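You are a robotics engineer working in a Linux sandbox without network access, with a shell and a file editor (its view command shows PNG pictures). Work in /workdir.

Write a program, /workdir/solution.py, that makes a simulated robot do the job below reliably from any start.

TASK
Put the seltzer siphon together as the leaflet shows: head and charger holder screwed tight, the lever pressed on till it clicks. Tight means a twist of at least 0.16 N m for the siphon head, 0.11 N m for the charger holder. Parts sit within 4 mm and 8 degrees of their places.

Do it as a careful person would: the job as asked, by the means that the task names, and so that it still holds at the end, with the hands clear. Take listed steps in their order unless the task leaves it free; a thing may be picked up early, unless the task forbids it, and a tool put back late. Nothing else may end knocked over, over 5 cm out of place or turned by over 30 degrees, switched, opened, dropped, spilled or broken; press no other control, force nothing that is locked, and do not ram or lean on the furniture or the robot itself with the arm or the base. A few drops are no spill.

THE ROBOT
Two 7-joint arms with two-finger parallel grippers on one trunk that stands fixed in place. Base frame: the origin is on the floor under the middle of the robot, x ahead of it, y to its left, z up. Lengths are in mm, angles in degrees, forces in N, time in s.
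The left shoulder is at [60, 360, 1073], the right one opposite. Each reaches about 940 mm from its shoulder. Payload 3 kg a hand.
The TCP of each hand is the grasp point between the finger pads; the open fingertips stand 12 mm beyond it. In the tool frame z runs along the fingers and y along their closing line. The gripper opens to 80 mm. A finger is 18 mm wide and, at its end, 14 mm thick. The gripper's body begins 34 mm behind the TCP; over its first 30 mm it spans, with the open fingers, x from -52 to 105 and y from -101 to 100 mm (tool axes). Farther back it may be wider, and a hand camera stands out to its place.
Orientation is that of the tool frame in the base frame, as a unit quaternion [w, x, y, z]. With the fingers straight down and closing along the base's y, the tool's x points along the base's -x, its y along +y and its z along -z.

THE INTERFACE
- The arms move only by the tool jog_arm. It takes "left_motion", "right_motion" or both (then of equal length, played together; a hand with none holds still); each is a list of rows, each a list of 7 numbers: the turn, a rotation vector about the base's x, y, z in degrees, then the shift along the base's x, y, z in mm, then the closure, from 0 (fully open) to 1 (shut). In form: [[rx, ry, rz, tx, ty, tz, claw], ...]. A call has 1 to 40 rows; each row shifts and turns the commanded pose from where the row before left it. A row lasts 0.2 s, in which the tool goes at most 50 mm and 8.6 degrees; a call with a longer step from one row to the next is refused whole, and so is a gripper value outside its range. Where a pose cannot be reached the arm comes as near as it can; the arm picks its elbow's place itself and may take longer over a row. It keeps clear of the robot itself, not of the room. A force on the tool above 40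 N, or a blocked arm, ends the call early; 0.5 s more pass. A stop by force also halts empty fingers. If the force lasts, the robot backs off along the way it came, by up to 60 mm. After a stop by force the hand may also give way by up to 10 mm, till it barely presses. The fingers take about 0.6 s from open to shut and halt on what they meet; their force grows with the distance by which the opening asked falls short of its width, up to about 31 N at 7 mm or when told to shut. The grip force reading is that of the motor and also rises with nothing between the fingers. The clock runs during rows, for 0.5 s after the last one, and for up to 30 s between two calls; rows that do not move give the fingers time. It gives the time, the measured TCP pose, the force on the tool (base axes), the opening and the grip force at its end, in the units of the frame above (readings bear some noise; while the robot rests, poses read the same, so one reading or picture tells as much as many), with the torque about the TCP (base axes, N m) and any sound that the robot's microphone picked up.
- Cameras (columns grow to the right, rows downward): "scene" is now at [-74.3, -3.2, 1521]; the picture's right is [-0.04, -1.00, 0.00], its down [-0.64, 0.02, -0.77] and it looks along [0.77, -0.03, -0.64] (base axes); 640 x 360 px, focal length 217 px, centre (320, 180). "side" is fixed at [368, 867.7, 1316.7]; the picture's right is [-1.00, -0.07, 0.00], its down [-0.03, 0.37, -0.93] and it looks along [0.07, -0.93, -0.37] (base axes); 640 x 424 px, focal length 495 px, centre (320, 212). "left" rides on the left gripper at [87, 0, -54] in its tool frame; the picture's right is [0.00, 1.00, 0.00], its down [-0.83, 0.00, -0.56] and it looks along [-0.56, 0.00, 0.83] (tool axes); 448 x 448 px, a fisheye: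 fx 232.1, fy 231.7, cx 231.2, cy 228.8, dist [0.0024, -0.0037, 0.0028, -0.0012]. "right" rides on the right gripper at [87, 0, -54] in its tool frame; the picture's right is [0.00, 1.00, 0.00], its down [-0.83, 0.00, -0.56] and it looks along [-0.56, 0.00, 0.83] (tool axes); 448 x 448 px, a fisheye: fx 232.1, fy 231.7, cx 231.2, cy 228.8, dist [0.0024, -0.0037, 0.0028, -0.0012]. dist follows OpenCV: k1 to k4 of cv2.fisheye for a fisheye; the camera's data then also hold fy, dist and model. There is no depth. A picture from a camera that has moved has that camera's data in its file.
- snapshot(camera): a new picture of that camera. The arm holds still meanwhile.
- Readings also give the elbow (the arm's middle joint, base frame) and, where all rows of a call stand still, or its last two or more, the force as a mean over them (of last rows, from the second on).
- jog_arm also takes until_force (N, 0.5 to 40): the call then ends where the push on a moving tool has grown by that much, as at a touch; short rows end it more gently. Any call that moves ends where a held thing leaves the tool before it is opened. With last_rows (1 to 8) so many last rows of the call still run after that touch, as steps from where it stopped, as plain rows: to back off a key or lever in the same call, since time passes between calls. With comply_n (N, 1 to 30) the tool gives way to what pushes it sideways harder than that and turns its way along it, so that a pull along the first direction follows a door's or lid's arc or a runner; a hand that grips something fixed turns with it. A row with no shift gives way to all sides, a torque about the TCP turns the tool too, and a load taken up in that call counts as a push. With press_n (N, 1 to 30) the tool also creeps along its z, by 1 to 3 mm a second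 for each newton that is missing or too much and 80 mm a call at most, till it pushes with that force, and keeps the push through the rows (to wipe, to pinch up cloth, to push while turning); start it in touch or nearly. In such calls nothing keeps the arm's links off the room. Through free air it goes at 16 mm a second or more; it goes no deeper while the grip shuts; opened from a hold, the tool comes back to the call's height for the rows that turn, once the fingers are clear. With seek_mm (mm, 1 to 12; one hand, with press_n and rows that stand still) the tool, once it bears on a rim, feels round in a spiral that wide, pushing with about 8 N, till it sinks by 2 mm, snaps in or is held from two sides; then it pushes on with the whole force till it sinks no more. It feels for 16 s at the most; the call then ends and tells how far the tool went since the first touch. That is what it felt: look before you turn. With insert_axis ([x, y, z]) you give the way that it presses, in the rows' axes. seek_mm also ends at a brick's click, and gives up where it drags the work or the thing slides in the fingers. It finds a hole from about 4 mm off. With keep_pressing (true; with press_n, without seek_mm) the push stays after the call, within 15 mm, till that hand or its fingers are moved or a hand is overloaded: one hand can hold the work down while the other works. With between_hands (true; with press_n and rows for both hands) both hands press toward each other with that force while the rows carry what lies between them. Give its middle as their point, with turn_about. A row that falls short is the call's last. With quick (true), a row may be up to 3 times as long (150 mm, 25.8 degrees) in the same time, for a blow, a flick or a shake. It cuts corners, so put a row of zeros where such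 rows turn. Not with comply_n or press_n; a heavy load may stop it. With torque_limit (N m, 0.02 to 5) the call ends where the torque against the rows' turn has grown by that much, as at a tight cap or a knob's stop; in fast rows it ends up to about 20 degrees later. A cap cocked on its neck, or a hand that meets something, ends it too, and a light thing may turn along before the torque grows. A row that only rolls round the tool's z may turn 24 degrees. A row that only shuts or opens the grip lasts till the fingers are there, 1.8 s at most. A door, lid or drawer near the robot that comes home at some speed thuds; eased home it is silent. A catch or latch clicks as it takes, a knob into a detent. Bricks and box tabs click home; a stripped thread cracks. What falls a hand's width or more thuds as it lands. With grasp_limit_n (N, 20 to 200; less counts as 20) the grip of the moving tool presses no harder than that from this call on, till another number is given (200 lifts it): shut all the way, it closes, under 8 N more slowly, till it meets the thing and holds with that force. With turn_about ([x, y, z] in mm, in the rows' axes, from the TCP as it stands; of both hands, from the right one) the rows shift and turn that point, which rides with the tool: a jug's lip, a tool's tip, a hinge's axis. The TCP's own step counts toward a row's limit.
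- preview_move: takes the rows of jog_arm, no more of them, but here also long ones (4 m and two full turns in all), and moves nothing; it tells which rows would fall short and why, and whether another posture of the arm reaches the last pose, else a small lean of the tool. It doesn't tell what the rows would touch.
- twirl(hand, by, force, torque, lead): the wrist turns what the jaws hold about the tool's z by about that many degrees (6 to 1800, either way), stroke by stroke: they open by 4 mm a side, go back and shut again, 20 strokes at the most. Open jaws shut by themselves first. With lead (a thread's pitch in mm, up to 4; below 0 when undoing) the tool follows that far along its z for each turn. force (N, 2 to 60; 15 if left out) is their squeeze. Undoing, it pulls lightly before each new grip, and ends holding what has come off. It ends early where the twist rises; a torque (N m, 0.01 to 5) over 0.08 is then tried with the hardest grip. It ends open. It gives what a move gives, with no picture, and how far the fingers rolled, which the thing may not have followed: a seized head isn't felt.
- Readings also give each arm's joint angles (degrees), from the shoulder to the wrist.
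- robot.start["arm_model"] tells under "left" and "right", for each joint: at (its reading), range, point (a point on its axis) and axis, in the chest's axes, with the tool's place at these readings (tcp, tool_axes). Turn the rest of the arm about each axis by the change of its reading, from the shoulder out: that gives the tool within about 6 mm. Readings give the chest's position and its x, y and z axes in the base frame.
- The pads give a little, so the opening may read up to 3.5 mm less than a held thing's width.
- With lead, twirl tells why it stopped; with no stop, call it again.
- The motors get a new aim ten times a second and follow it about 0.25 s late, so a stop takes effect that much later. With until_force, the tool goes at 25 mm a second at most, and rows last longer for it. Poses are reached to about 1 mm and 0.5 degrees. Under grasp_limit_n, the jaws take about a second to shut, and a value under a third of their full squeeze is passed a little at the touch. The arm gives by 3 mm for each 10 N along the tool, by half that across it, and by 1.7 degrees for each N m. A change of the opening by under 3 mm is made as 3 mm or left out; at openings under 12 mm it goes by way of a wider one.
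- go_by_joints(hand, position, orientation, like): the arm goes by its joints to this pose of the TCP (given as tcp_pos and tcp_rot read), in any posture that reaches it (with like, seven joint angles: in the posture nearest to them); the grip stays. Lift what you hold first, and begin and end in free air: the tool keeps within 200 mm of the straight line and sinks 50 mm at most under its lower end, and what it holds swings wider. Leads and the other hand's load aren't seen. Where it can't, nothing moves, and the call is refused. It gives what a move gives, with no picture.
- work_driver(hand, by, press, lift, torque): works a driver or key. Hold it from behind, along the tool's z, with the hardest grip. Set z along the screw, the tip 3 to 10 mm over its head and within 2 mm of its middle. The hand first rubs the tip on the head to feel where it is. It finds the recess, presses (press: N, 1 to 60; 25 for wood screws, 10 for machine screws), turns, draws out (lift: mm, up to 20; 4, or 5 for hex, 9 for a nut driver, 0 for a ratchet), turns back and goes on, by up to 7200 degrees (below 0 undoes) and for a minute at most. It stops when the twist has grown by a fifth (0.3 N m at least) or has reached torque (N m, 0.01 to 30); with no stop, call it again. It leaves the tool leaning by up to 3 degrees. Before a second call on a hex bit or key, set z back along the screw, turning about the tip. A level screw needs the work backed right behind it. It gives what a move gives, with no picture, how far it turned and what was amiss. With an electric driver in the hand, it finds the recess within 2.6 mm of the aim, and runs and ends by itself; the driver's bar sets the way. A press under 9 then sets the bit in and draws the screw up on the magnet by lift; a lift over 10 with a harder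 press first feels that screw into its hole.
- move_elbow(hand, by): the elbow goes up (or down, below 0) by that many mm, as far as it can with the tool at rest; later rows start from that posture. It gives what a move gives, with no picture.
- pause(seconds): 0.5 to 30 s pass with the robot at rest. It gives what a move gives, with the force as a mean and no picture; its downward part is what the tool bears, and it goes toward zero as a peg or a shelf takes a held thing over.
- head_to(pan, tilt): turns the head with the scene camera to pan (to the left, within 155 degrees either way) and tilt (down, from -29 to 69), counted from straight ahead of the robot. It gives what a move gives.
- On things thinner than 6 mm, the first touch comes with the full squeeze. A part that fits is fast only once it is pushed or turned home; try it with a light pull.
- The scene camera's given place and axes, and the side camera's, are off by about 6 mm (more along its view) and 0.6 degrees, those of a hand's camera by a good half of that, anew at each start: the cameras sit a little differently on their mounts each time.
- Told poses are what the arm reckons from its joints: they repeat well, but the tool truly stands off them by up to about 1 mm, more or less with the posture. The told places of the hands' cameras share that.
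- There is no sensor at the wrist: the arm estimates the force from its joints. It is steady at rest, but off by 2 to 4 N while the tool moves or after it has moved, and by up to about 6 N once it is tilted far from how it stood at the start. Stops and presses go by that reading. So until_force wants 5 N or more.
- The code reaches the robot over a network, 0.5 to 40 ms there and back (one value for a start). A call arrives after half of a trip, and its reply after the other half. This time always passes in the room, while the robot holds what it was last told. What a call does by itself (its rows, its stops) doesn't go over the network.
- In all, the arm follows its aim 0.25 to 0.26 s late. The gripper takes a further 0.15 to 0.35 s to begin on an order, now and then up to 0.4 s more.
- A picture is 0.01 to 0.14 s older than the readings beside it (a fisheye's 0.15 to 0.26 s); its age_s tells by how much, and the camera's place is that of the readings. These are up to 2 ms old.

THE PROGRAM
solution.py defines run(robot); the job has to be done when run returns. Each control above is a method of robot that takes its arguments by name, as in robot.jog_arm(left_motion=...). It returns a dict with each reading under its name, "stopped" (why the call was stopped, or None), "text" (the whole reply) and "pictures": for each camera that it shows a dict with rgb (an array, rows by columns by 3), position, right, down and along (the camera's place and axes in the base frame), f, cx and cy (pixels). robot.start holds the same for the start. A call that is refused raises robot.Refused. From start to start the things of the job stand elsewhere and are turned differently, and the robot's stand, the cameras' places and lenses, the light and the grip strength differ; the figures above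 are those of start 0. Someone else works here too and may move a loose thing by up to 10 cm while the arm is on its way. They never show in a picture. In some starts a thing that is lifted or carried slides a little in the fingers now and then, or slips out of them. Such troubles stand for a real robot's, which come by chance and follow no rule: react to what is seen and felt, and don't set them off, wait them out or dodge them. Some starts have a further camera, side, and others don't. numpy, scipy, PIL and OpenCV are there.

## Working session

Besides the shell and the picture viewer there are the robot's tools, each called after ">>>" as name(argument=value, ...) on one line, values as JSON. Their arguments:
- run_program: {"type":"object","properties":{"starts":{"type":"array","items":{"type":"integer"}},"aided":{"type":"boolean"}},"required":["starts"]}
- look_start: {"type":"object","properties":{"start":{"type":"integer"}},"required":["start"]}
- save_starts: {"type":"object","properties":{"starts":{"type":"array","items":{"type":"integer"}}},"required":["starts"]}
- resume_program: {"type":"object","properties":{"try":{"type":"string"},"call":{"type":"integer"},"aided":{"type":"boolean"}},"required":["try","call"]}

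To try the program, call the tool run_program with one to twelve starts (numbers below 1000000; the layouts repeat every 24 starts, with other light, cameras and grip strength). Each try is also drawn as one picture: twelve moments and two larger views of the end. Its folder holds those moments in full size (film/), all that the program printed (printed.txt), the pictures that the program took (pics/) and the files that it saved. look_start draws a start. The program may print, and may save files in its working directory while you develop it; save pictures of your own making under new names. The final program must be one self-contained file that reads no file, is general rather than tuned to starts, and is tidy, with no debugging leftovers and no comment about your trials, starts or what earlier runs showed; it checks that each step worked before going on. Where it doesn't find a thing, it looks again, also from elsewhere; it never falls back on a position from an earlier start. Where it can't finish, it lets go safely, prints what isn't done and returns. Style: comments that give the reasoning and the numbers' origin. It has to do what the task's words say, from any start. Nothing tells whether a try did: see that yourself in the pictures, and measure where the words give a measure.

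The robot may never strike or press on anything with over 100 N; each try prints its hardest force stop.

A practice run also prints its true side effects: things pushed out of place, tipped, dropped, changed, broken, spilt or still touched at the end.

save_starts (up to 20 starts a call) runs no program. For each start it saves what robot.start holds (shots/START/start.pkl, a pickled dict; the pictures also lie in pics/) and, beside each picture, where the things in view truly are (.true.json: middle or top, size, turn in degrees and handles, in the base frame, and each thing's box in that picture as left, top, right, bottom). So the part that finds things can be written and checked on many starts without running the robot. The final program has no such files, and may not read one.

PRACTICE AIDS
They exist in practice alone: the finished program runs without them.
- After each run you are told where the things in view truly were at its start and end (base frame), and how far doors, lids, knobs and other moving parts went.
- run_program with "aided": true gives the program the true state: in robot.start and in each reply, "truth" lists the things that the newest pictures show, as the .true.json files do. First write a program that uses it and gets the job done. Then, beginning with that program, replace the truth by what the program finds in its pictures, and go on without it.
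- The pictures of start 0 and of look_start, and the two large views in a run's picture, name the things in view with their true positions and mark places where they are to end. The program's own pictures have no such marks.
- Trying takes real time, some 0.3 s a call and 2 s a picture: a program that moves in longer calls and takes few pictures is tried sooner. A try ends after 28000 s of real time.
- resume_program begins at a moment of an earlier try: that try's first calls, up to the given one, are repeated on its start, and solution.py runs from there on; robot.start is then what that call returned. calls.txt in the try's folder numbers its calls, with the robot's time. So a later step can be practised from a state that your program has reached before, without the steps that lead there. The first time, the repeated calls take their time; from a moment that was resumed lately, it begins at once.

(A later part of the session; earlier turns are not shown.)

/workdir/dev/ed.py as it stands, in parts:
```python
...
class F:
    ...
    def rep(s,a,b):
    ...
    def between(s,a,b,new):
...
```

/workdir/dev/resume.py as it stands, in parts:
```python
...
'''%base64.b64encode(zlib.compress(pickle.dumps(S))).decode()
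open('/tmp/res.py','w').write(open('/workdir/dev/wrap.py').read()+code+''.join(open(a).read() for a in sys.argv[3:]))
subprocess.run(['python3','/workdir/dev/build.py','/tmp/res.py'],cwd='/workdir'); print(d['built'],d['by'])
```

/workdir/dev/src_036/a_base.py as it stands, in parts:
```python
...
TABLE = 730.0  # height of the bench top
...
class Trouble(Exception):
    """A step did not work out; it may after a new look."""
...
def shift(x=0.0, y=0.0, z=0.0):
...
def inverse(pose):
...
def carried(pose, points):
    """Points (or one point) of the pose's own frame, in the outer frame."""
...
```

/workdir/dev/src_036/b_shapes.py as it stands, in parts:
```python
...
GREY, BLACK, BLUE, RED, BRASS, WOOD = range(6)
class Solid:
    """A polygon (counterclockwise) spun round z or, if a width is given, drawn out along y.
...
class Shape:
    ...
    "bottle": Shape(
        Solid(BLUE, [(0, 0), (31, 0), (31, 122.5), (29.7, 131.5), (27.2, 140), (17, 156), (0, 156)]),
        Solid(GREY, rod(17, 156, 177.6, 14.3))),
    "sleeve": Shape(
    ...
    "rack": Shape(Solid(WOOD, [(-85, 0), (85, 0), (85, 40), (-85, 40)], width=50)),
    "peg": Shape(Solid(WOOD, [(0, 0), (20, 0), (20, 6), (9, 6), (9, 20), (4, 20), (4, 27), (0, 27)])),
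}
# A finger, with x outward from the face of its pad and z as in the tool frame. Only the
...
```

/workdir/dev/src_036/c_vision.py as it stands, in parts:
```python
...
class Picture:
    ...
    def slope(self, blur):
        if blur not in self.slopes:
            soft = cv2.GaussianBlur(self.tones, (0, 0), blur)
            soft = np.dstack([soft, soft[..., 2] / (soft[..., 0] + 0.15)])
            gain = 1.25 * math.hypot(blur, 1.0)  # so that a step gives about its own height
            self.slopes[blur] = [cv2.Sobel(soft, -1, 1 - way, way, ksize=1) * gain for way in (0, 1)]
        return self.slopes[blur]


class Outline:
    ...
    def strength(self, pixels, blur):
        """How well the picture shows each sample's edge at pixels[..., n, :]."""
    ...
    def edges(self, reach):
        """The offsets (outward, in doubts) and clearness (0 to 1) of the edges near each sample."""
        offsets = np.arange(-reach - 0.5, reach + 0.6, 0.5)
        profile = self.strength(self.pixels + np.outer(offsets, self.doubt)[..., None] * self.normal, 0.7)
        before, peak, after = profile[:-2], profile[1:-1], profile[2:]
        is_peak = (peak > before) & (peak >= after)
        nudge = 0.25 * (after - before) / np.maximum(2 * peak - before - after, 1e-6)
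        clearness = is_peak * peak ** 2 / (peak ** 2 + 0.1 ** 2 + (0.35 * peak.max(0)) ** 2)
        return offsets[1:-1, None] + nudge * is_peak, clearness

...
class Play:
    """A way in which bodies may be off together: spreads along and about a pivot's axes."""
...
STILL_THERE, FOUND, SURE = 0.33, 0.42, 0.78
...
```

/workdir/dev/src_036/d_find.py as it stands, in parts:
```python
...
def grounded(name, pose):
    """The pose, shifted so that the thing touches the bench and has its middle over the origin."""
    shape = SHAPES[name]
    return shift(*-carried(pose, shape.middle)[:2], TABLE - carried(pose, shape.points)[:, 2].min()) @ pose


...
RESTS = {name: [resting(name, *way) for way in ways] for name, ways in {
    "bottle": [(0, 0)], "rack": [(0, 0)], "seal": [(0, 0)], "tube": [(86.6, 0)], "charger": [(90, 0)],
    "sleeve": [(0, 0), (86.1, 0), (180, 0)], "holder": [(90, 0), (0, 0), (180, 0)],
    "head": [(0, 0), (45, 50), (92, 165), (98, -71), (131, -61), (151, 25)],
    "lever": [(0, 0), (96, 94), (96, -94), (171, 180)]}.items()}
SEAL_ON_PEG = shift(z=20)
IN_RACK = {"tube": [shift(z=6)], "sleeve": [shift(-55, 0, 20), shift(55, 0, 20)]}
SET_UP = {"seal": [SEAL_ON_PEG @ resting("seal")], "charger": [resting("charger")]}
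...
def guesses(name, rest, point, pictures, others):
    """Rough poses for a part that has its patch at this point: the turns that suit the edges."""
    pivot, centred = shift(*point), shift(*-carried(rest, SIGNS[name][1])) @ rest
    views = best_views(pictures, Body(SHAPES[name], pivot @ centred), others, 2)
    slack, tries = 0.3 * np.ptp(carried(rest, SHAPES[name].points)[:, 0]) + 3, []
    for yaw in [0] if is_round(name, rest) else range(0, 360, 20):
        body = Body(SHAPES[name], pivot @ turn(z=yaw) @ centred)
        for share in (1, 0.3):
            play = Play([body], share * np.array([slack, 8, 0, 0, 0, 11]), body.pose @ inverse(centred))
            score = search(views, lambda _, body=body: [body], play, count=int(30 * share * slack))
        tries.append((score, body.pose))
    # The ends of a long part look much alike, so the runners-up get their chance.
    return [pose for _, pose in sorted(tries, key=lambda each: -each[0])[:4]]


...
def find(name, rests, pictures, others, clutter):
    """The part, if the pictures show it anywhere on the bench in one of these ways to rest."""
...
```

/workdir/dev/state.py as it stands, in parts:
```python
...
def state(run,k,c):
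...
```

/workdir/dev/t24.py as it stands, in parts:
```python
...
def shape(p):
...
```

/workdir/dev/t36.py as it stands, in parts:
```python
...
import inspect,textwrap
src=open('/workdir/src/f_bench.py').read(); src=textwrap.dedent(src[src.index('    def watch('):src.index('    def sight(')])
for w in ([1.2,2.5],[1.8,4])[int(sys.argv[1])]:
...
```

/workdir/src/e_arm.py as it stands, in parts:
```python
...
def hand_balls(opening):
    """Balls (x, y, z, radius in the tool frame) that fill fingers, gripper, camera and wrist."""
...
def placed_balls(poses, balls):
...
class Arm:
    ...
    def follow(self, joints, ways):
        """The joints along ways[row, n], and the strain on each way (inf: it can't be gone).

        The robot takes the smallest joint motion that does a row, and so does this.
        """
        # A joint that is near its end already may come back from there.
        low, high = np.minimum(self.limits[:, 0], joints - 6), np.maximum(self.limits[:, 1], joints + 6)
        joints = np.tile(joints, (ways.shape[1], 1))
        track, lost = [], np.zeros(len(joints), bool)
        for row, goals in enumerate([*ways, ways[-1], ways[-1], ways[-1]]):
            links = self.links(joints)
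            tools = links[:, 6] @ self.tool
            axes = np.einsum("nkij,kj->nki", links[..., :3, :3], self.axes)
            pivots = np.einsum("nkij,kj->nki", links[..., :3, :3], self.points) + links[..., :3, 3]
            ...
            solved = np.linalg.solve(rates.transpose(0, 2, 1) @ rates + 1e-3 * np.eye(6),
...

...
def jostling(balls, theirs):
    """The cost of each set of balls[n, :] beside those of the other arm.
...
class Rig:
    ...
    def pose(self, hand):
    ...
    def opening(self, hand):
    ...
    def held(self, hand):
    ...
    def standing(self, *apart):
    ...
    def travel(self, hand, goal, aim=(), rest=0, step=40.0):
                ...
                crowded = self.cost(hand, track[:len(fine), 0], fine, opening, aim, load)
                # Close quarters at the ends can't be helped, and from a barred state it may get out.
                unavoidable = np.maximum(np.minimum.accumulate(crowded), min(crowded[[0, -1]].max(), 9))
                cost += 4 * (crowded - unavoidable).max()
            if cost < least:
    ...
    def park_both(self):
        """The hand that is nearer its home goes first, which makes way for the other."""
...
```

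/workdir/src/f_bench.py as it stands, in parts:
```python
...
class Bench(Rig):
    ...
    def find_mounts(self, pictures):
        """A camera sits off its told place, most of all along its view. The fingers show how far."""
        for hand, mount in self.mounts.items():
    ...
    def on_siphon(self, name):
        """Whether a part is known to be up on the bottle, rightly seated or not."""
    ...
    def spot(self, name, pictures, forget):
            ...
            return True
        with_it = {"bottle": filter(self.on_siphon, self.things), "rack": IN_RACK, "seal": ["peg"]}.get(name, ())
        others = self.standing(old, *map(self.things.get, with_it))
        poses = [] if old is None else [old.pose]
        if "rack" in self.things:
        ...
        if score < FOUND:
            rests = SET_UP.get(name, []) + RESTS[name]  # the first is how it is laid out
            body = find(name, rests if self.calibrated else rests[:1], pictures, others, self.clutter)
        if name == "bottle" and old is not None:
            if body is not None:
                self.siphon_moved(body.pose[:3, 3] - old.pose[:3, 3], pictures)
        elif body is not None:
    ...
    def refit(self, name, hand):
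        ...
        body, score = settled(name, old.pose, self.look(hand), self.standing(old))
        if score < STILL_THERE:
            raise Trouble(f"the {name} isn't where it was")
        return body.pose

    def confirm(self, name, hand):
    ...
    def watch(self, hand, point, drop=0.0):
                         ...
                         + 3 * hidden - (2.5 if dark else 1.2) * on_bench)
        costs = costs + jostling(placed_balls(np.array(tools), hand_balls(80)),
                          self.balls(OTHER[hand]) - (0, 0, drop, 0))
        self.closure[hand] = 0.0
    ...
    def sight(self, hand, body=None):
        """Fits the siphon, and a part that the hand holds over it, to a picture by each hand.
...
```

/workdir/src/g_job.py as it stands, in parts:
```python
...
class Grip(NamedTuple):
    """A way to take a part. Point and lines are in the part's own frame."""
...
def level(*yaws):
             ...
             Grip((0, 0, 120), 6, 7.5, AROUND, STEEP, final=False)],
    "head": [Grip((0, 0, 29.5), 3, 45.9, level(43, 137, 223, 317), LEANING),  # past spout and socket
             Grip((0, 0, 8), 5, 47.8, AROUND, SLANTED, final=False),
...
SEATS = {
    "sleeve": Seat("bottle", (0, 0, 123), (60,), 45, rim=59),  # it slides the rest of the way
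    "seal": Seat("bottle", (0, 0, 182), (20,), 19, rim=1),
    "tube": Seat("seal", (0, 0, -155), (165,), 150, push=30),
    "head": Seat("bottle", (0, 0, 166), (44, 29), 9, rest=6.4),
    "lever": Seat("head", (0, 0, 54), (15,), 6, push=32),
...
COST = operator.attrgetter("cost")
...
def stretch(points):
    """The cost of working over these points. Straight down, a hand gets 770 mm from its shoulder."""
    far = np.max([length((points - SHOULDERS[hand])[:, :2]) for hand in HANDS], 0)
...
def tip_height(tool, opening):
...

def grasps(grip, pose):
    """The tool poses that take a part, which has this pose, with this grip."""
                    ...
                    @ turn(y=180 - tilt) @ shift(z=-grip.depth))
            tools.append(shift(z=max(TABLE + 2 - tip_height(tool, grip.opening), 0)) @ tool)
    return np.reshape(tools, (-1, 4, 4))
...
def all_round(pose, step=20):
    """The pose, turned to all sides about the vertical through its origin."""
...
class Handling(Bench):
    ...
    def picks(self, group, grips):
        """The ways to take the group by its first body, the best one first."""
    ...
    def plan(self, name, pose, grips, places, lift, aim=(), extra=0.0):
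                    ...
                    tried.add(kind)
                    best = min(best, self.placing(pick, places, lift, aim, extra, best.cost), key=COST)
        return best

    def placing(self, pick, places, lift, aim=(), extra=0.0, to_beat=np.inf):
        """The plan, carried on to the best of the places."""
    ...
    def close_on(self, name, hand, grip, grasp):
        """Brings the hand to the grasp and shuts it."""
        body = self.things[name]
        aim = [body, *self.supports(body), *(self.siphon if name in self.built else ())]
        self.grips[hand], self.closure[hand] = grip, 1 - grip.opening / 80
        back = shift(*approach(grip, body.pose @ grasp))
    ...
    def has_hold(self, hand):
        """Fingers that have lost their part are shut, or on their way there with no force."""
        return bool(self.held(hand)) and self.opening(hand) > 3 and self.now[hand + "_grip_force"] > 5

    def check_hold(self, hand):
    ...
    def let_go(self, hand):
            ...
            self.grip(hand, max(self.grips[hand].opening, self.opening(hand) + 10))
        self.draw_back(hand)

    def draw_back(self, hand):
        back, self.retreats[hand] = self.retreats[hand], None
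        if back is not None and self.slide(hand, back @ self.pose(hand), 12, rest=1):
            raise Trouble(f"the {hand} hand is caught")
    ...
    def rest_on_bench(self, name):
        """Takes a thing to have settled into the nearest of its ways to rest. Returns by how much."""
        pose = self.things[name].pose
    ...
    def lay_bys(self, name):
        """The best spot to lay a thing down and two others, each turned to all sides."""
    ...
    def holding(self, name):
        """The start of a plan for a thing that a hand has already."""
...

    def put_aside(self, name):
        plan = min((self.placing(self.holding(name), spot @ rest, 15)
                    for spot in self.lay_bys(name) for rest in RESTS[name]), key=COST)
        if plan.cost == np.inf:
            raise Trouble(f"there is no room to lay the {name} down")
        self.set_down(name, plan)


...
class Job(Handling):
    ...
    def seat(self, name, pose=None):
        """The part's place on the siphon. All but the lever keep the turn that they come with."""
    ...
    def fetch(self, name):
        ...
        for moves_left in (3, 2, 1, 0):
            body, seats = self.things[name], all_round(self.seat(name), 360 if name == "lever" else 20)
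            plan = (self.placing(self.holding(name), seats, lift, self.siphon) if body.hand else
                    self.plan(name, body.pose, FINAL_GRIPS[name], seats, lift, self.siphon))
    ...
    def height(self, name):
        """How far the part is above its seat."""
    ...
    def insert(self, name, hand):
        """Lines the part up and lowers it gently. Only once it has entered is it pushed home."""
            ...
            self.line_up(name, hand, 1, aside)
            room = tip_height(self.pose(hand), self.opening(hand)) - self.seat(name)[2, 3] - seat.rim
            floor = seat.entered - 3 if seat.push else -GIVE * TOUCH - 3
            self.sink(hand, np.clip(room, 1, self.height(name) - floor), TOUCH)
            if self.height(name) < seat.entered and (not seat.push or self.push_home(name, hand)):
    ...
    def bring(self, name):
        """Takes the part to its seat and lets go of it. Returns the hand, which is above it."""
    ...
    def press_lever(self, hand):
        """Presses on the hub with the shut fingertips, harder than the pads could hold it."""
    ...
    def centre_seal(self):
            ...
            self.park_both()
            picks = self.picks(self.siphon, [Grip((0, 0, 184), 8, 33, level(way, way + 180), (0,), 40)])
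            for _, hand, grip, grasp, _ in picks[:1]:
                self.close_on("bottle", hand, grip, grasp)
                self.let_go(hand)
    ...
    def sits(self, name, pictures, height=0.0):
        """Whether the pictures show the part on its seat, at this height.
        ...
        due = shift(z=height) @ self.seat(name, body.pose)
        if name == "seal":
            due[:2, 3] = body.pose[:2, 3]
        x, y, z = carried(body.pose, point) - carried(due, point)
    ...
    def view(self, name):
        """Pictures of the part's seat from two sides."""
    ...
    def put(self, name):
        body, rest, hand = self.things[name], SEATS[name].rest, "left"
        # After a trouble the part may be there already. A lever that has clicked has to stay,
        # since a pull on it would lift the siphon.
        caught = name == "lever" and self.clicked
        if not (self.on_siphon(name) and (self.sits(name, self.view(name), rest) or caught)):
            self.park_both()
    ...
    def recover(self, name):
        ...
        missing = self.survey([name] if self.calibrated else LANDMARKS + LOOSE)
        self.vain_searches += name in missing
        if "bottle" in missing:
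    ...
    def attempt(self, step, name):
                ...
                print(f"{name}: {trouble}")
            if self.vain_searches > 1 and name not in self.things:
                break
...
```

```bash
cd /workdir; cat > /tmp/e.py <<'EOF'
import sys; sys.path.insert(0,'/workdir/dev')
from ed import F
with F('src/b_shapes.py') as f:
    f.rep('(27.2, 140), (17, 156), (0, 156)]),','(27.2, 140), (17, 156),\n                     (0, 156)]),')
    f.rep('''    "peg": Shape(Solid(WOOD,''','''    "peg": Shape(
        Solid(WOOD,''')
with F('src/c_vision.py') as f:
    f.rep('ksize=1) * gain for way in (0, 1)]','ksize=1) * gain\n                                 for way in (0, 1)]')
    f.rep('''        profile = self.strength(self.pixels + np.outer(offsets, self.doubt)[..., None] * self.normal, 0.7)
''','''        probes = self.pixels + np.outer(offsets, self.doubt)[..., None] * self.normal
        profile = self.strength(probes, 0.7)
''')
with F('src/d_find.py') as f:
    f.rep('''    return shift(*-carried(pose, shape.middle)[:2], TABLE - carried(pose, shape.points)[:, 2].min()) @ pose
''','''    lowest = carried(pose, shape.points)[:, 2].min()
    return shift(*-carried(pose, shape.middle)[:2], TABLE - lowest) @ pose
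''')
    f.rep(''' "tube": [(86.6, 0)], "charger": [(90, 0)],
    "sleeve": [(0, 0), (86.1, 0), (180, 0)], "holder": [(90, 0), (0, 0), (180, 0)],
''','''
    "tube": [(86.6, 0)], "charger": [(90, 0)],
    "sleeve": [(0, 0), (86.1, 0), (180, 0)], "holder": [(90, 0), (0, 0), (180, 0)],
''')
    f.rep('''            play = Play([body], share * np.array([slack, 8, 0, 0, 0, 11]), body.pose @ inverse(centred))
''','''            spread = share * np.array([slack, 8, 0, 0, 0, 11])
            play = Play([body], spread, body.pose @ inverse(centred))
''')
with F('src/e_arm.py') as f:
    f.rep('''        low, high = np.minimum(self.limits[:, 0], joints - 6), np.maximum(self.limits[:, 1], joints + 6)
''','''        low = np.minimum(self.limits[:, 0], joints - 6)
        high = np.maximum(self.limits[:, 1], joints + 6)
''')
    f.between("                # Close quarters at","                cost += 4 *",'''                # Close quarters at the ends can't be helped, and it may get out of a barred state.
                at_ends = min(crowded[[0, -1]].max(), 9)
                unavoidable = np.maximum(np.minimum.accumulate(crowded), at_ends)
''')
with F('src/f_bench.py') as f:
    f.rep('"""A camera sits off its told place, most of all along its view. The fingers show how far."""','"""A camera sits off its told place, mostly along its view. The fingers show how far."""')
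    f.rep('''        with_it = {"bottle": filter(self.on_siphon, self.things), "rack": IN_RACK, "seal": ["peg"]}.get(name, ())
        others = self.standing(old, *map(self.things.get, with_it))
''','''        with_it = {"bottle": filter(self.on_siphon, self.things), "rack": IN_RACK, "seal": ["peg"]}
        others = self.standing(old, *map(self.things.get, with_it.get(name, ())))
''')
    f.rep('''            rests = SET_UP.get(name, []) + RESTS[name]  # the first is how it is laid out
            body = find(name, rests if self.calibrated else rests[:1], pictures, others, self.clutter)
''','''            rests = SET_UP.get(name, []) + RESTS[name]
            if not self.calibrated:
                rests = rests[:1]  # how it is laid out; nothing can have fallen yet
            body = find(name, rests, pictures, others, self.clutter)
''')
    f.rep('''        costs = costs + jostling(placed_balls(np.array(tools), hand_balls(80)),
                          self.balls''','''        costs = costs + jostling(placed_balls(np.array(tools), hand_balls(80)),
                                 self.balls''')
with F('src/g_job.py') as f:
    f.rep('LEANING),  # past spout and socket','LEANING),  # past its spout')
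    f.rep('Straight down, a hand gets 770 mm from its shoulder.','Straight down, a hand reaches out by 770 mm.')
    f.rep('''                    best = min(best, self.placing(pick, places, lift, aim, extra, best.cost), key=COST)
''','''                    whole = self.placing(pick, places, lift, aim, extra, best.cost)
                    best = min(best, whole, key=COST)
''')
    f.rep('''        return bool(self.held(hand)) and self.opening(hand) > 3 and self.now[hand + "_grip_force"] > 5
''','''        squeezing = self.opening(hand) > 3 and self.now[hand + "_grip_force"] > 5
        return squeezing and bool(self.held(hand))
''')
    f.rep('Takes a thing to have settled into the nearest of its ways to rest. Returns by how much.','Takes a thing to have settled into the nearest way to rest. Returns by what angle.')
    f.rep('''            body, seats = self.things[name], all_round(self.seat(name), 360 if name == "lever" else 20)
''','''            body = self.things[name]
            seats = all_round(self.seat(name), 360 if name == "lever" else 20)
''')
    f.rep('''            room = tip_height(self.pose(hand), self.opening(hand)) - self.seat(name)[2, 3] - seat.rim
''','''            tips = tip_height(self.pose(hand), self.opening(hand)) - self.seat(name)[2, 3]
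''')
    f.rep('np.clip(room, 1, self.height(name) - floor)','np.clip(tips - seat.rim, 1, self.height(name) - floor)')
    f.rep('''            picks = self.picks(self.siphon, [Grip((0, 0, 184), 8, 33, level(way, way + 180), (0,), 40)])
            for _, hand, grip, grasp, _ in picks[:1]:
''','''            squaring = Grip((0, 0, 184), 8, 33, level(way, way + 180), (0,), spare=40)
            for _, hand, grip, grasp, _ in self.picks(self.siphon, [squaring])[:1]:
''')
    f.between('    def put_aside(','        if plan.cost == np.inf:','''    def put_aside(self, name):
        """Lays down what a hand has. If the fingertips get to the bench first, it lets go there."""
        pick = self.holding(name)
        rests = [off_bench(rest @ pick.grasp, pick.grip) @ rest for rest in RESTS[name]]
        plan = min((self.placing(pick, spot @ rest, 15)
                    for spot in self.lay_bys(name) for rest in rests), key=COST)
''')
    f.rep('''def grasps(grip, pose):''','''def off_bench(tool, grip):
    """The lift, if any, that keeps the fingertips 2 mm over the bench."""
    return shift(z=max(TABLE + 2 - tip_height(tool, grip.opening), 0))


def grasps(grip, pose):''')
    f.rep('shift(z=max(TABLE + 2 - tip_height(tool, grip.opening), 0)) @ tool)','off_bench(tool, grip) @ tool)')
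    f.rep('self.vain_searches += name in missing','self.vain_searches += name in missing or "bottle" in missing')
    f.rep('if self.vain_searches > 1 and name not in self.things:','if self.vain_searches > 2:')
EOF
python3 /tmp/e.py; python3 dev/build.py dev/wrap.py; awk 'length>100 {print FILENAME":"FNR": "$0}' src/*.py; cd dev; python3 sum.py 039 127 128 129 130 131 133 134 136 137 | sed -E 's/: the held thing left the tool; the commanded pose is now the measured one//g; s/\([^)]*hand\)//g; s/ F \[[^]]*\]//g' | cut -c1-520
```

```text
start127 |bot:r v |sle:l v29.9 |sea:r !c70 thud) <c70 the right hand didn't arrive: stopped in row 9 > |sea:l v-0.3 |tub:l v-0.4 |hea:r v6.2 720[0.0,0.27,0.75,0.03] conf(k47 lever 0.00) |lev:r <c230 the lever isn't where it was> |lev:r v-1.5 |cha:l v-0.5 |hol:r v |hol:l v3.2 conf(k77 holder 0.54) conf(k79 holder 0.41) conf(k80 holder 0.53) 732[-0.0,0.2,0.53,0.05] t784 real 1266 cpu 80
start128 |bot:r v |sle:l v30.5 |sea:l v9.3 |tub:r v0.8 conf(k26 head 0.00) |hea:r <c112 the head isn't where it was> |hea:r v7.1 724[0.16,0.39,0.7,0.16] |lev:r v-1.6 |cha:l v-0.6 |hol:r v |hol:l v3.6 conf(k65 holder 0.44) conf(k66 holder 0.45) conf(k67 holder 0.49) conf(k68 holder 0.45) 730[0.24,0.3,0.51,0.49,0.46,0.43,0.35,0.22] conf(k69 holder 0.41) 733[0.18,0.38,0.55,0.18] t768 real 1302 cpu 82
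start129 |bot:l v |sle:l v29.9 |sea:r v9.6 |tub:l v-0.5 conf(k27 head 0.00) |hea:r <c115 the head isn't where it was> |hea:r v8.0 720[0.08,0.47,0.01] |lev:r v-2.1 |cha:l v-0.6 |hol:r v4.0 |bot:r v907.5 721[0.08,0.33,0.53,0.01] t718 real 1258 cpu 74
start130 |bot:r v |sle:l v30.1 |sea:r v10.8 |tub:l v-0.3 |hea:r v7.3 729[0.15,0.48,0.74,0.19] |lev:r v-0.2 |cha:r slid(k46 -0 0 1 -2 -4 0) v7.0 |hol:r v4.0 729[0.32,0.36,0.5,0.41,0.44,0.37,0.6,0.11] t644 real 1177 cpu 47
start131 |bot:r v |sle:l v29.1 |sea:l v10.8 |tub:r v0.1 |hea:r v6.9 722[-0.12,0.29,-0.08] |lev:r slid(k39 -1 0 -2 0 -2 -5) held(k40 0.51) v-1.7 insp(lev [-2.   2.2 -2.1] t1 0.46) |cha:r v-0.1 |hol:r v4.6 721[-0.05,0.29,0.58,-0.03] t636 real 1098 cpu 46
start133 |bot:r v |sle:l v29.8 |sea:l v11.5 |tub:l v0.3 |hea:r v6.1 728[0.17,0.27,0.69,0.1] |lev:r v-2.9 |cha:l v-0.3 |hol:r v3.6 738[0.18,0.27,0.58,0.08] t640 real 1188 cpu 47
start134 |bot:l v |sle:l v30.0 |sea:l v10.3 |tub:l v-0.6 |hea:r v7.5 723[0.08,0.43,0.78,0.02] conf(k41 lever 0.52) |lev:r v-1.6 |cha:l v-0.5 |hol:l v |hol:l v4.2 |bot:l v907.9 722[-0.22,0.05,0.14,0.18,-0.21] t699 real 1149 cpu 58
start136 |bot:r v |sle:l v29.8 |sea:l v11.8 |tub:l slid(k25 0 -0 4 -0 -0 -1) v2.0 |hea:r !c121 thud) <c121 the right hand didn't arrive: stopped in row 11 > |hea:r <c153 the part has slipped out of the fingers> |hea:r v7.0 712[-0.02,0.22,0.26,0.23,0.17,0.2,0.16,-0.01] 721[0.14,0.48,0.78,0.06] |lev:r v-2.2 |cha:l v-1.5 |hol:r v4.1 728[0.0,0.21,0.58,-0.08] t832 real 1420 cpu 105
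start137 |bot:l v |sle:l v30.1 |sea:r v11.6 |tub:r !c94 thud) <c94 the right hand didn't arrive: stopped in row 7 > |tub:r slid(k33 5 -2 -0 -0 -2 -0) v1.3 |hea:r v6.8 720[-0.34,-0.13,0.27,-0.18] |lev:r v0.0 |cha:l v-0.8 conf(k57 holder 0.00) |hol:r <c277 the holder isn't where it was> |hol:r v3.7 conf(k74 holder 0.52) 723[0.05,0.05,0.43,0.01] insp(lev [-1.  -0.1 -1.4] t2 0.53) t764 real 1241 cpu 69
```

```bash
cd /workdir; cat > /tmp/e.py <<'EOF'
import sys; sys.path.insert(0,'/workdir/dev')
from ed import F
with F('src/g_job.py') as f:
    f.between('        if not (self.on_siphon(name) and (self.sits(','        if name == "seal":\n            self.centre','''        if not (self.on_siphon(name) and (caught or self.sits(name, self.view(name), rest))):
            self.park_both()
            hand = self.bring(name)
        if name == "lever":
            if not self.clicked:
                self.press_lever(hand)
        elif not self.sits(name, self.sight(hand), rest):
            raise Trouble(f"the {name} doesn't sit in its place")
''')
    f.rep('''        body, rest, hand = self.things[name], SEATS[name].rest, "left"
''','''        rest, hand = SEATS[name].rest, "left"
''')
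    f.rep('''        self.draw_back(hand)
        self.grip(hand, 80)
''','''        self.draw_back(hand)
        self.grip(hand, 80)
        if not self.clicked:
            raise Trouble("the lever didn't click")
''')
EOF
python3 /tmp/e.py; cd dev; grep -h "confirm.*holder" ../runs/039_start12[78]/log.txt | cut -c1-100 | tail -14; python3 k2.py 039s127:79:holder,head,raw 039s128:65:holder,head,raw
```

```text
c322 t616  confirm k70 l holder err[-1.8 -0.4 -0.4] lean 90.0/90 [0.82]
c357 t669  confirm k77 r holder err[-1.2  0.8 -0.2] [0.54]
c368 t692  confirm k78 r holder err[-0.8  1.3 -0.3] [0.57]
c379 t716  confirm k79 r holder err[-0.6  1.4 -0.5] [0.41]
c390 t739  confirm k80 r holder err[-0.8  1.  -0.6] [0.53]
c268 t529  confirm k56 r holder err[-1.   0.2 -0.4] lean 90.0/90 [1.0]
c271 t534  confirm k57 r holder err[-2.  -0.  -0.4] lean 90.0/90 [0.58]
c283 t568  confirm k58 l holder err[ 0.5  0.1 -0.4] lean 90.0/90 [0.84]
c286 t573  confirm k59 l holder err[-0.2 -0.1 -0.4] lean 90.0/90 [0.67]
c318 t629  confirm k65 r holder err[-0.6  0.2 -0.2] [0.44]
c329 t652  confirm k66 r holder err[-1.   0.3 -0.3] [0.45]
c340 t676  confirm k67 r holder err[-1.   0.7 -0.5] [0.49]
c351 t699  confirm k68 r holder err[-1.1 -0.6 -0.6] [0.45]
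c367 t731  confirm k69 r holder err[-0.6  0.1 -0.5] [0.41]
```

View /workdir/dev/v.png

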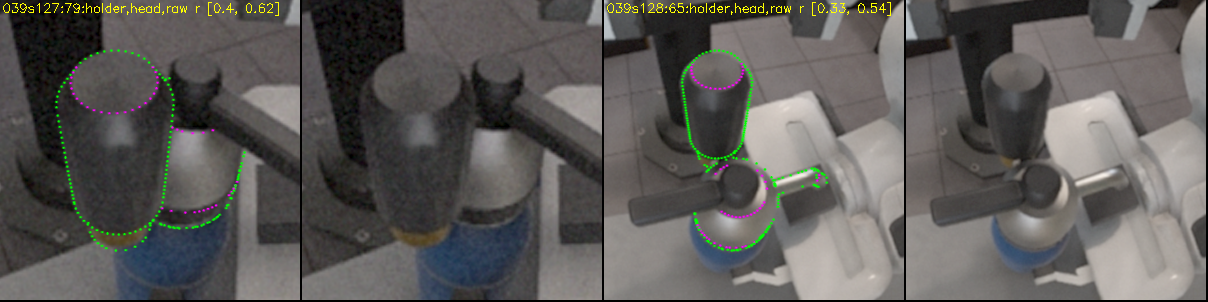

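```bash
cd /workdir; cat > /tmp/e.py <<'EOF'
import sys; sys.path.insert(0,'/workdir/dev')
from ed import F
with F('src/f_bench.py') as f:
    f.rep('''        if score < STILL_THERE:
            raise Trouble(f"the {name} isn't where it was")
        return body.pose
''','''        if score >= STILL_THERE:
            return body.pose
        if name in self.built[1:]:
            return old.pose  # the other hand has the bottle; it only shows badly against the floor
        raise Trouble(f"the {name} isn't where it was")
''')
EOF
python3 /tmp/e.py; python3 dev/build.py dev/wrap.py
```

```text
(no output)
```

>>> run_program(starts=[132,135,138,139,140,141,142,143], aided=true)

```text
start 132: the program ran to its end; ended at 698 s after 366 calls; force stops 0; side effects: none; picture: runs/040_start132/film.png
truly, at the start (base frame, mm): siphon body middle [633.0, -67.0, 819.0], turned 149.0 degrees; neck sleeve middle [844.0, 221.0, 779.0], turned -69.0 degrees; red seal middle [765.0, 150.0, 752.0], turned -111.0 degrees; riser tube middle [864.0, 170.0, 825.0], turned -69.0 degrees; soda charger middle [612.0, 60.0, 762.0], turned 4.0 degrees; siphon head middle [747.0, -119.0, 762.0], turned -6.0 degrees; siphon lever middle [649.0, -197.0, 738.0], turned -134.0 degrees; charger holder middle [794.0, -255.0, 746.0], turned 88.0 degrees; dark shelf ring middle [660.0, -500.0, 747.0], turned -90.0 degrees; shelf rest middle [660.0, -500.0, 736.0], turned -90.0 degrees; gold-rimmed coupe middle [735.0, 455.0, 774.0], turned -90.0 degrees
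truly, at the end (base frame, mm): siphon body middle [631.0, -69.0, 819.0], turned 139.0 degrees; neck sleeve middle [631.0, -69.0, 882.0], turned -70.0 degrees; red seal middle [632.0, -69.0, 914.0], turned -129.0 degrees; riser tube middle [632.0, -69.0, 846.0], turned -92.0 degrees; soda charger middle [642.0, -31.0, 950.0], turned 13.0 degrees; siphon head middle [653.0, -61.0, 928.0], turned -16.0 degrees; siphon lever middle [610.0, -64.0, 959.0], turned -14.0 degrees; charger holder middle [642.0, -31.0, 962.0], turned 114.0 degrees; gold-rimmed coupe middle [635.0, 550.0, 774.0], turned -90.0 degrees; dark shelf ring middle [660.0, -500.0, 747.0], turned -90.0 degrees; gold-rimmed coupe middle [735.0, 455.0, 774.0], turned -90.0 degrees; shelf rest middle [660.0, -500.0, 736.0], turned -90.0 degrees; gold-rimmed coupe middle [735.0, 550.0, 774.0], turned -90.0 degrees; gold-rimmed coupe middle [635.0, 645.0, 774.0], turned -90.0 degrees
head: the head doesn't sit in its place
The siphon is put together.

start 135: the program ran to its end; ended at 924 s after 507 calls; force stops 0; side effects: none; picture: runs/040_start135/film.png
truly, at the start (base frame, mm): siphon body middle [609.0, 29.0, 819.0], turned 158.0 degrees; neck sleeve middle [829.0, 264.0, 779.0], turned -110.0 degrees; red seal middle [688.0, 117.0, 752.0], turned -123.0 degrees; riser tube middle [810.0, 213.0, 825.0], turned -110.0 degrees; soda charger middle [741.0, -28.0, 762.0], turned 37.0 degrees; siphon head middle [666.0, -334.0, 762.0], turned 151.0 degrees; siphon lever middle [626.0, -127.0, 738.0], turned 175.0 degrees; charger holder middle [827.0, 41.0, 746.0], turned 137.0 degrees; gold-rimmed coupe middle [735.0, 455.0, 774.0], turned -90.0 degrees; dark shelf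 ring middle [660.0, -500.0, 747.0], turned -90.0 degrees; shelf rest middle [660.0, -500.0, 736.0], turned -90.0 degrees; gold-rimmed coupe middle [635.0, 550.0, 774.0], turned -90.0 degrees; gold-rimmed coupe middle [735.0, 550.0, 774.0], turned -90.0 degrees; drying block middle [810.0, 213.0, 750.0], turned -110.0 degrees; drying peg middle [688.0, 117.0, 743.0], turned -123.0 degrees; pale shelf ring middle [840.0, -500.0, 747.0], turned -90.0 degrees
truly, at the end (base frame, mm): siphon body middle [598.0, -18.0, 819.0], turned 155.0 degrees; neck sleeve middle [598.0, -17.0, 882.0], turned -114.0 degrees; red seal middle [597.0, -17.0, 914.0], turned -137.0 degrees; riser tube middle [598.0, -18.0, 846.0], turned -133.0 degrees; soda charger middle [616.0, -53.0, 950.0], turned 56.0 degrees; siphon head middle [587.0, -39.0, 928.0], turned -153.0 degrees; siphon lever middle [617.0, -8.0, 959.0], turned -153.0 degrees; charger holder middle [616.0, -53.0, 962.0], turned 87.0 degrees; gold-rimmed coupe middle [635.0, 550.0, 774.0], turned -90.0 degrees; dark shelf ring middle [660.0, -500.0, 747.0], turned -90.0 degrees; gold-rimmed coupe middle [735.0, 455.0, 774.0], turned -90.0 degrees; shelf rest middle [660.0, -500.0, 736.0], turned -90.0 degrees; gold-rimmed coupe middle [735.0, 550.0, 774.0], turned -90.0 degrees; gold-rimmed coupe middle [635.0, 645.0, 774.0], turned -90.0 degrees
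tube: the tube doesn't sit in its place
tube: the tube doesn't sit in its place
tube: the tube doesn't sit in its place
tube: the tube doesn't sit in its place
The siphon is put together.

start 138: the program ran to its end; ended at 917 s after 785 calls; force stops 0; side effects: ss riser is still touched; picture: runs/040_start138/film.png
truly, at the start (base frame, mm): siphon body middle [658.0, 66.0, 819.0], turned 74.0 degrees; neck sleeve middle [812.0, 189.0, 779.0], turned -80.0 degrees; red seal middle [739.0, 145.0, 752.0], turned -104.0 degrees; riser tube middle [822.0, 135.0, 825.0], turned -80.0 degrees; soda charger middle [775.0, 16.0, 762.0], turned -93.0 degrees; siphon head middle [697.0, -265.0, 762.0], turned 176.0 degrees; siphon lever middle [730.0, -132.0, 738.0], turned -171.0 degrees; charger holder middle [809.0, -61.0, 746.0], turned 70.0 degrees; gold-rimmed coupe middle [735.0, 455.0, 774.0], turned -90.0 degrees; gold-rimmed coupe middle [635.0, 550.0, 774.0], turned -90.0 degrees; gold-rimmed coupe middle [735.0, 550.0, 774.0], turned -90.0 degrees; drying peg middle [739.0, 145.0, 743.0], turned -104.0 degrees; gold-rimmed coupe middle [635.0, 645.0, 774.0], turned -90.0 degrees; gold-rimmed coupe middle [835.0, 550.0, 774.0], turned -90.0 degrees
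truly, at the end (base frame, mm): siphon body middle [594.0, -1.0, 819.0], turned 73.0 degrees; neck sleeve middle [594.0, 0.0, 882.0], turned -86.0 degrees; red seal middle [459.0, 401.0, 923.0], turned -121.0 degrees; riser tube middle [479.0, 401.0, 1003.0], turned -121.0 degrees; soda charger middle [775.0, 16.0, 762.0], turned -93.0 degrees; siphon head middle [697.0, -265.0, 762.0], turned 176.0 degrees; siphon lever middle [730.0, -132.0, 738.0], turned -171.0 degrees; charger holder middle [809.0, -61.0, 746.0], turned 70.0 degrees; gold-rimmed coupe middle [635.0, 550.0, 774.0], turned -90.0 degrees; dark shelf ring middle [660.0, -500.0, 747.0], turned -90.0 degrees; gold-rimmed coupe middle [735.0, 455.0, 774.0], turned -90.0 degrees; shelf rest middle [660.0, -500.0, 736.0], turned -90.0 degrees; gold-rimmed coupe middle [735.0, 550.0, 774.0], turned -90.0 degrees; gold-rimmed coupe middle [635.0, 645.0, 774.0], turned -90.0 degrees
tube: the tube doesn't go down to its seat
tube: the tube doesn't go down to its seat
tube: the tube doesn't go down to its seat
tube: the bottle isn't where it was
tube: the tube doesn't go down to its seat
tube: the tube doesn't go down to its seat
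tube: the bottle isn't where it was
The hands aren't clear: there is no room to lay the tube down
Not done: push the riser tube in; set the head on; screw the head tight; press the lever on; put the charger in; set the holder on; screw the holder tight; see that all sits in its place

start 139: the program ran to its end; ended at 458 s after 223 calls; force stops 0; side effects: none; picture: runs/040_start139/film.png
truly, at the start (base frame, mm): siphon body middle [766.0, -73.0, 819.0], turned -71.0 degrees; neck sleeve middle [825.0, 164.0, 779.0], turned -95.0 degrees; red seal middle [683.0, 36.0, 752.0], turned -65.0 degrees; riser tube middle [821.0, 109.0, 825.0], turned -95.0 degrees; soda charger middle [756.0, 0.0, 762.0], turned -44.0 degrees; siphon head middle [783.0, -221.0, 762.0], turned -50.0 degrees; siphon lever middle [586.0, -20.0, 738.0], turned -65.0 degrees; charger holder middle [877.0, -224.0, 746.0], turned -104.0 degrees; drying peg middle [683.0, 36.0, 743.0], turned -65.0 degrees
truly, at the end (base frame, mm): siphon body middle [598.0, 142.0, 819.0], turned -72.0 degrees; neck sleeve middle [597.0, 142.0, 882.0], turned -102.0 degrees; red seal middle [598.0, 143.0, 914.0], turned -64.0 degrees; riser tube middle [828.0, 130.0, 825.0], turned -96.0 degrees; soda charger middle [756.0, 0.0, 762.0], turned -44.0 degrees; siphon head middle [783.0, -221.0, 762.0], turned -50.0 degrees; siphon lever middle [586.0, -20.0, 738.0], turned -65.0 degrees; charger holder middle [877.0, -224.0, 746.0], turned -104.0 degrees; drying peg middle [680.0, 42.0, 743.0], turned -64.0 degrees; drying block middle [826.0, 127.0, 750.0], turned -96.0 degrees; gold-rimmed coupe middle [735.0, 455.0, 774.0], turned -90.0 degrees; gold-rimmed coupe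 middle [635.0, 550.0, 774.0], turned -90.0 degrees; gold-rimmed coupe middle [735.0, 550.0, 774.0], turned -90.0 degrees; leaflet middle [1004.0, 109.0, 863.0], turned -99.0 degrees; gold-rimmed coupe middle [835.0, 550.0, 774.0], turned -90.0 degrees
bottle: the left hand didn't arrive: stopped in row 5 (left hand): the held thing left the tool; the commanded pose is now the measured one
seal: the right hand didn't arrive: stopped in row 8 (right hand): the held thing left the tool; the commanded pose is now the measured one
seal: the fingers didn't close on the seal as they should
seal: the right hand didn't arrive: stopped in row 12 (right hand): the held thing left the tool; the commanded pose is now the measured one
tube: no free way for the left hand
tube: no free way for the left hand
tube: no free way for the left hand
tube: no free way for the left hand
tube: no free way for the left hand
tube: no free way for the left hand
tube: no free way for the left hand
The hands aren't clear: no free way for the left hand
Not done: push the riser tube in; set the head on; screw the head tight; press the lever on; put the charger in; set the holder on; screw the holder tight; see that all sits in its place

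start 140: the program ran to its end; ended at 533 s after 245 calls; force stops 0; side effects: none; picture: runs/040_start140/film.png
truly, at the start (base frame, mm): siphon body middle [655.0, 142.0, 819.0], turned 11.0 degrees; neck sleeve middle [811.0, 208.0, 779.0], turned -89.0 degrees; red seal middle [652.0, -35.0, 752.0], turned -119.0 degrees; riser tube middle [812.0, 153.0, 825.0], turned -89.0 degrees; soda charger middle [737.0, -158.0, 762.0], turned -101.0 degrees; siphon head middle [808.0, -130.0, 762.0], turned 91.0 degrees; siphon lever middle [746.0, -367.0, 738.0], turned -90.0 degrees; charger holder middle [840.0, -378.0, 746.0], turned -142.0 degrees; drying peg middle [652.0, -35.0, 743.0], turned -119.0 degrees; gold-rimmed coupe middle [735.0, 355.0, 774.0], turned -90.0 degrees; drying block middle [812.0, 153.0, 750.0], turned -89.0 degrees; gold-rimmed coupe middle [635.0, 450.0, 774.0], turned -90.0 degrees
truly, at the end (base frame, mm): siphon body middle [599.0, 76.0, 819.0], turned 14.0 degrees; neck sleeve middle [599.0, 76.0, 882.0], turned -78.0 degrees; red seal middle [600.0, 76.0, 914.0], turned -118.0 degrees; riser tube middle [633.0, 75.0, 847.0], turned -115.0 degrees; soda charger middle [737.0, -158.0, 762.0], turned -101.0 degrees; siphon head middle [808.0, -130.0, 762.0], turned 91.0 degrees; siphon lever middle [746.0, -367.0, 738.0], turned -90.0 degrees; charger holder middle [840.0, -378.0, 746.0], turned -142.0 degrees; gold-rimmed coupe middle [635.0, 450.0, 774.0], turned -90.0 degrees; gold-rimmed coupe middle [635.0, 545.0, 774.0], turned -90.0 degrees; gold-rimmed coupe middle [735.0, 355.0, 774.0], turned -90.0 degrees; gold-rimmed coupe middle [735.0, 450.0, 774.0], turned -90.0 degrees; gold-rimmed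 coupe middle [735.0, 545.0, 774.0], turned -90.0 degrees; dark shelf ring middle [660.0, -600.0, 747.0], turned -90.0 degrees; shelf rest middle [660.0, -600.0, 736.0], turned -90.0 degrees
tube: the left hand didn't arrive: stopped in row 14 (left hand): the held thing left the tool; the commanded pose is now the measured one
tube: the tube isn't where it was
tube: the tube isn't where it was
tube: the tube isn't where it was
tube: the tube isn't where it was
tube: the tube isn't where it was
tube: the tube isn't where it was
Not done: push the riser tube in; set the head on; screw the head tight; press the lever on; put the charger in; set the holder on; screw the holder tight; see that all sits in its place

start 141: the program ran to its end; ended at 735 s after 379 calls; force stops 0; side effects: none; picture: runs/040_start141/film.png
truly, at the start (base frame, mm): siphon body middle [742.0, -104.0, 819.0], turned -11.0 degrees; neck sleeve middle [766.0, 318.0, 779.0], turned -90.0 degrees; red seal middle [692.0, 141.0, 752.0], turned -107.0 degrees; riser tube middle [766.0, 262.0, 825.0], turned -90.0 degrees; soda charger middle [628.0, -56.0, 762.0], turned -16.0 degrees; siphon head middle [655.0, 38.0, 762.0], turned -125.0 degrees; siphon lever middle [822.0, 54.0, 738.0], turned 28.0 degrees; charger holder middle [798.0, -213.0, 746.0], turned 145.0 degrees; drying peg middle [692.0, 141.0, 743.0], turned -107.0 degrees; drying block middle [766.0, 263.0, 750.0], turned -90.0 degrees; gold-rimmed coupe middle [735.0, 455.0, 774.0], turned -90.0 degrees; gold-rimmed coupe middle [635.0, 550.0, 774.0], turned -90.0 degrees; gold-rimmed coupe middle [735.0, 550.0, 774.0], turned -90.0 degrees
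truly, at the end (base frame, mm): siphon body middle [715.0, -80.0, 819.0], turned -19.0 degrees; neck sleeve middle [715.0, -79.0, 882.0], turned -115.0 degrees; red seal middle [715.0, -81.0, 914.0], turned -123.0 degrees; riser tube middle [716.0, -81.0, 846.0], turned -172.0 degrees; soda charger middle [747.0, -102.0, 950.0], turned -38.0 degrees; siphon head middle [715.0, -103.0, 928.0], turned -126.0 degrees; siphon lever middle [727.0, -63.0, 959.0], turned -127.0 degrees; charger holder middle [747.0, -103.0, 962.0], turned -73.0 degrees; gold-rimmed coupe middle [635.0, 550.0, 774.0], turned -90.0 degrees; dark shelf ring middle [660.0, -500.0, 747.0], turned -90.0 degrees; gold-rimmed coupe middle [735.0, 455.0, 774.0], turned -90.0 degrees; shelf rest middle [660.0, -500.0, 736.0], turned -90.0 degrees; gold-rimmed coupe middle [735.0, 550.0, 774.0], turned -90.0 degrees; gold-rimmed coupe middle [635.0, 645.0, 774.0], turned -90.0 degrees
head: the head isn't where it was
The siphon is put together.

start 142: the program ran to its end; ended at 748 s after 380 calls; force stops 0; side effects: none; picture: runs/040_start142/film.png
truly, at the start (base frame, mm): siphon body middle [636.0, -178.0, 819.0], turned -91.0 degrees; neck sleeve middle [861.0, 116.0, 779.0], turned -100.0 degrees; red seal middle [724.0, 14.0, 752.0], turned -126.0 degrees; riser tube middle [853.0, 61.0, 825.0], turned -100.0 degrees; soda charger middle [813.0, -176.0, 762.0], turned -127.0 degrees; siphon head middle [751.0, -265.0, 762.0], turned 143.0 degrees; siphon lever middle [729.0, -88.0, 738.0], turned 55.0 degrees; charger holder middle [623.0, -50.0, 746.0], turned 98.0 degrees; gold-rimmed coupe middle [785.0, 305.0, 774.0], turned -90.0 degrees; gold-rimmed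 coupe middle [685.0, 400.0, 774.0], turned -90.0 degrees; gold-rimmed coupe middle [785.0, 400.0, 774.0], turned -90.0 degrees; dark shelf ring middle [710.0, -650.0, 747.0], turned -90.0 degrees; drying peg middle [724.0, 14.0, 743.0], turned -126.0 degrees; shelf rest middle [710.0, -650.0, 736.0], turned -90.0 degrees; gold-rimmed coupe middle [685.0, 495.0, 774.0], turned -90.0 degrees
truly, at the end (base frame, mm): siphon body middle [649.0, 101.0, 819.0], turned -93.0 degrees; neck sleeve middle [649.0, 102.0, 882.0], turned -99.0 degrees; red seal middle [648.0, 101.0, 914.0], turned -113.0 degrees; riser tube middle [649.0, 101.0, 846.0], turned -111.0 degrees; soda charger middle [625.0, 69.0, 950.0], turned -42.0 degrees; siphon head middle [625.0, 101.0, 928.0], turned 144.0 degrees; siphon lever middle [666.0, 89.0, 959.0], turned 144.0 degrees; charger holder middle [626.0, 69.0, 962.0], turned -130.0 degrees; gold-rimmed coupe middle [685.0, 400.0, 774.0], turned -90.0 degrees; gold-rimmed coupe middle [685.0, 495.0, 774.0], turned -90.0 degrees; gold-rimmed coupe middle [785.0, 400.0, 774.0], turned -90.0 degrees; gold-rimmed coupe middle [785.0, 305.0, 774.0], turned -90.0 degrees; gold-rimmed coupe middle [785.0, 495.0, 774.0], turned -90.0 degrees
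head: the head isn't where it was
The siphon is put together.

start 143: the program ran to its end; ended at 646 s after 337 calls; force stops 0; side effects: none; picture: runs/040_start143/film.png
truly, at the start (base frame, mm): siphon body middle [801.0, -175.0, 819.0], turned -92.0 degrees; neck sleeve middle [787.0, 162.0, 779.0], turned -77.0 degrees; red seal middle [655.0, 59.0, 752.0], turned -100.0 degrees; riser tube middle [799.0, 108.0, 825.0], turned -77.0 degrees; soda charger middle [737.0, -61.0, 762.0], turned 176.0 degrees; siphon head middle [769.0, -310.0, 762.0], turned -169.0 degrees; siphon lever middle [625.0, -23.0, 738.0], turned -20.0 degrees; charger holder middle [803.0, -74.0, 746.0], turned -130.0 degrees; gold-rimmed coupe middle [735.0, 355.0, 774.0], turned -90.0 degrees; gold-rimmed coupe middle [635.0, 450.0, 774.0], turned -90.0 degrees; gold-rimmed coupe middle [735.0, 450.0, 774.0], turned -90.0 degrees; drying block middle [799.0, 108.0, 750.0], turned -77.0 degrees; drying peg middle [655.0, 59.0, 743.0], turned -100.0 degrees; gold-rimmed coupe middle [835.0, 450.0, 774.0], turned -90.0 degrees
truly, at the end (base frame, mm): siphon body middle [597.0, 141.0, 819.0], turned -44.0 degrees; neck sleeve middle [596.0, 140.0, 882.0], turned -74.0 degrees; red seal middle [597.0, 141.0, 914.0], turned -100.0 degrees; riser tube middle [596.0, 141.0, 846.0], turned -104.0 degrees; soda charger middle [625.0, 113.0, 950.0], turned -151.0 degrees; siphon head middle [593.0, 118.0, 928.0], turned -135.0 degrees; siphon lever middle [612.0, 156.0, 959.0], turned -134.0 degrees; charger holder middle [625.0, 113.0, 962.0], turned -75.0 degrees; gold-rimmed coupe middle [635.0, 450.0, 774.0], turned -90.0 degrees; gold-rimmed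 coupe middle [635.0, 545.0, 774.0], turned -90.0 degrees; gold-rimmed coupe middle [735.0, 355.0, 774.0], turned -90.0 degrees; gold-rimmed coupe middle [735.0, 450.0, 774.0], turned -90.0 degrees; gold-rimmed coupe middle [735.0, 545.0, 774.0], turned -90.0 degrees; dark shelf ring middle [660.0, -600.0, 747.0], turned -90.0 degrees; shelf rest middle [660.0, -600.0, 736.0], turned -90.0 degrees
The siphon is put together.
```

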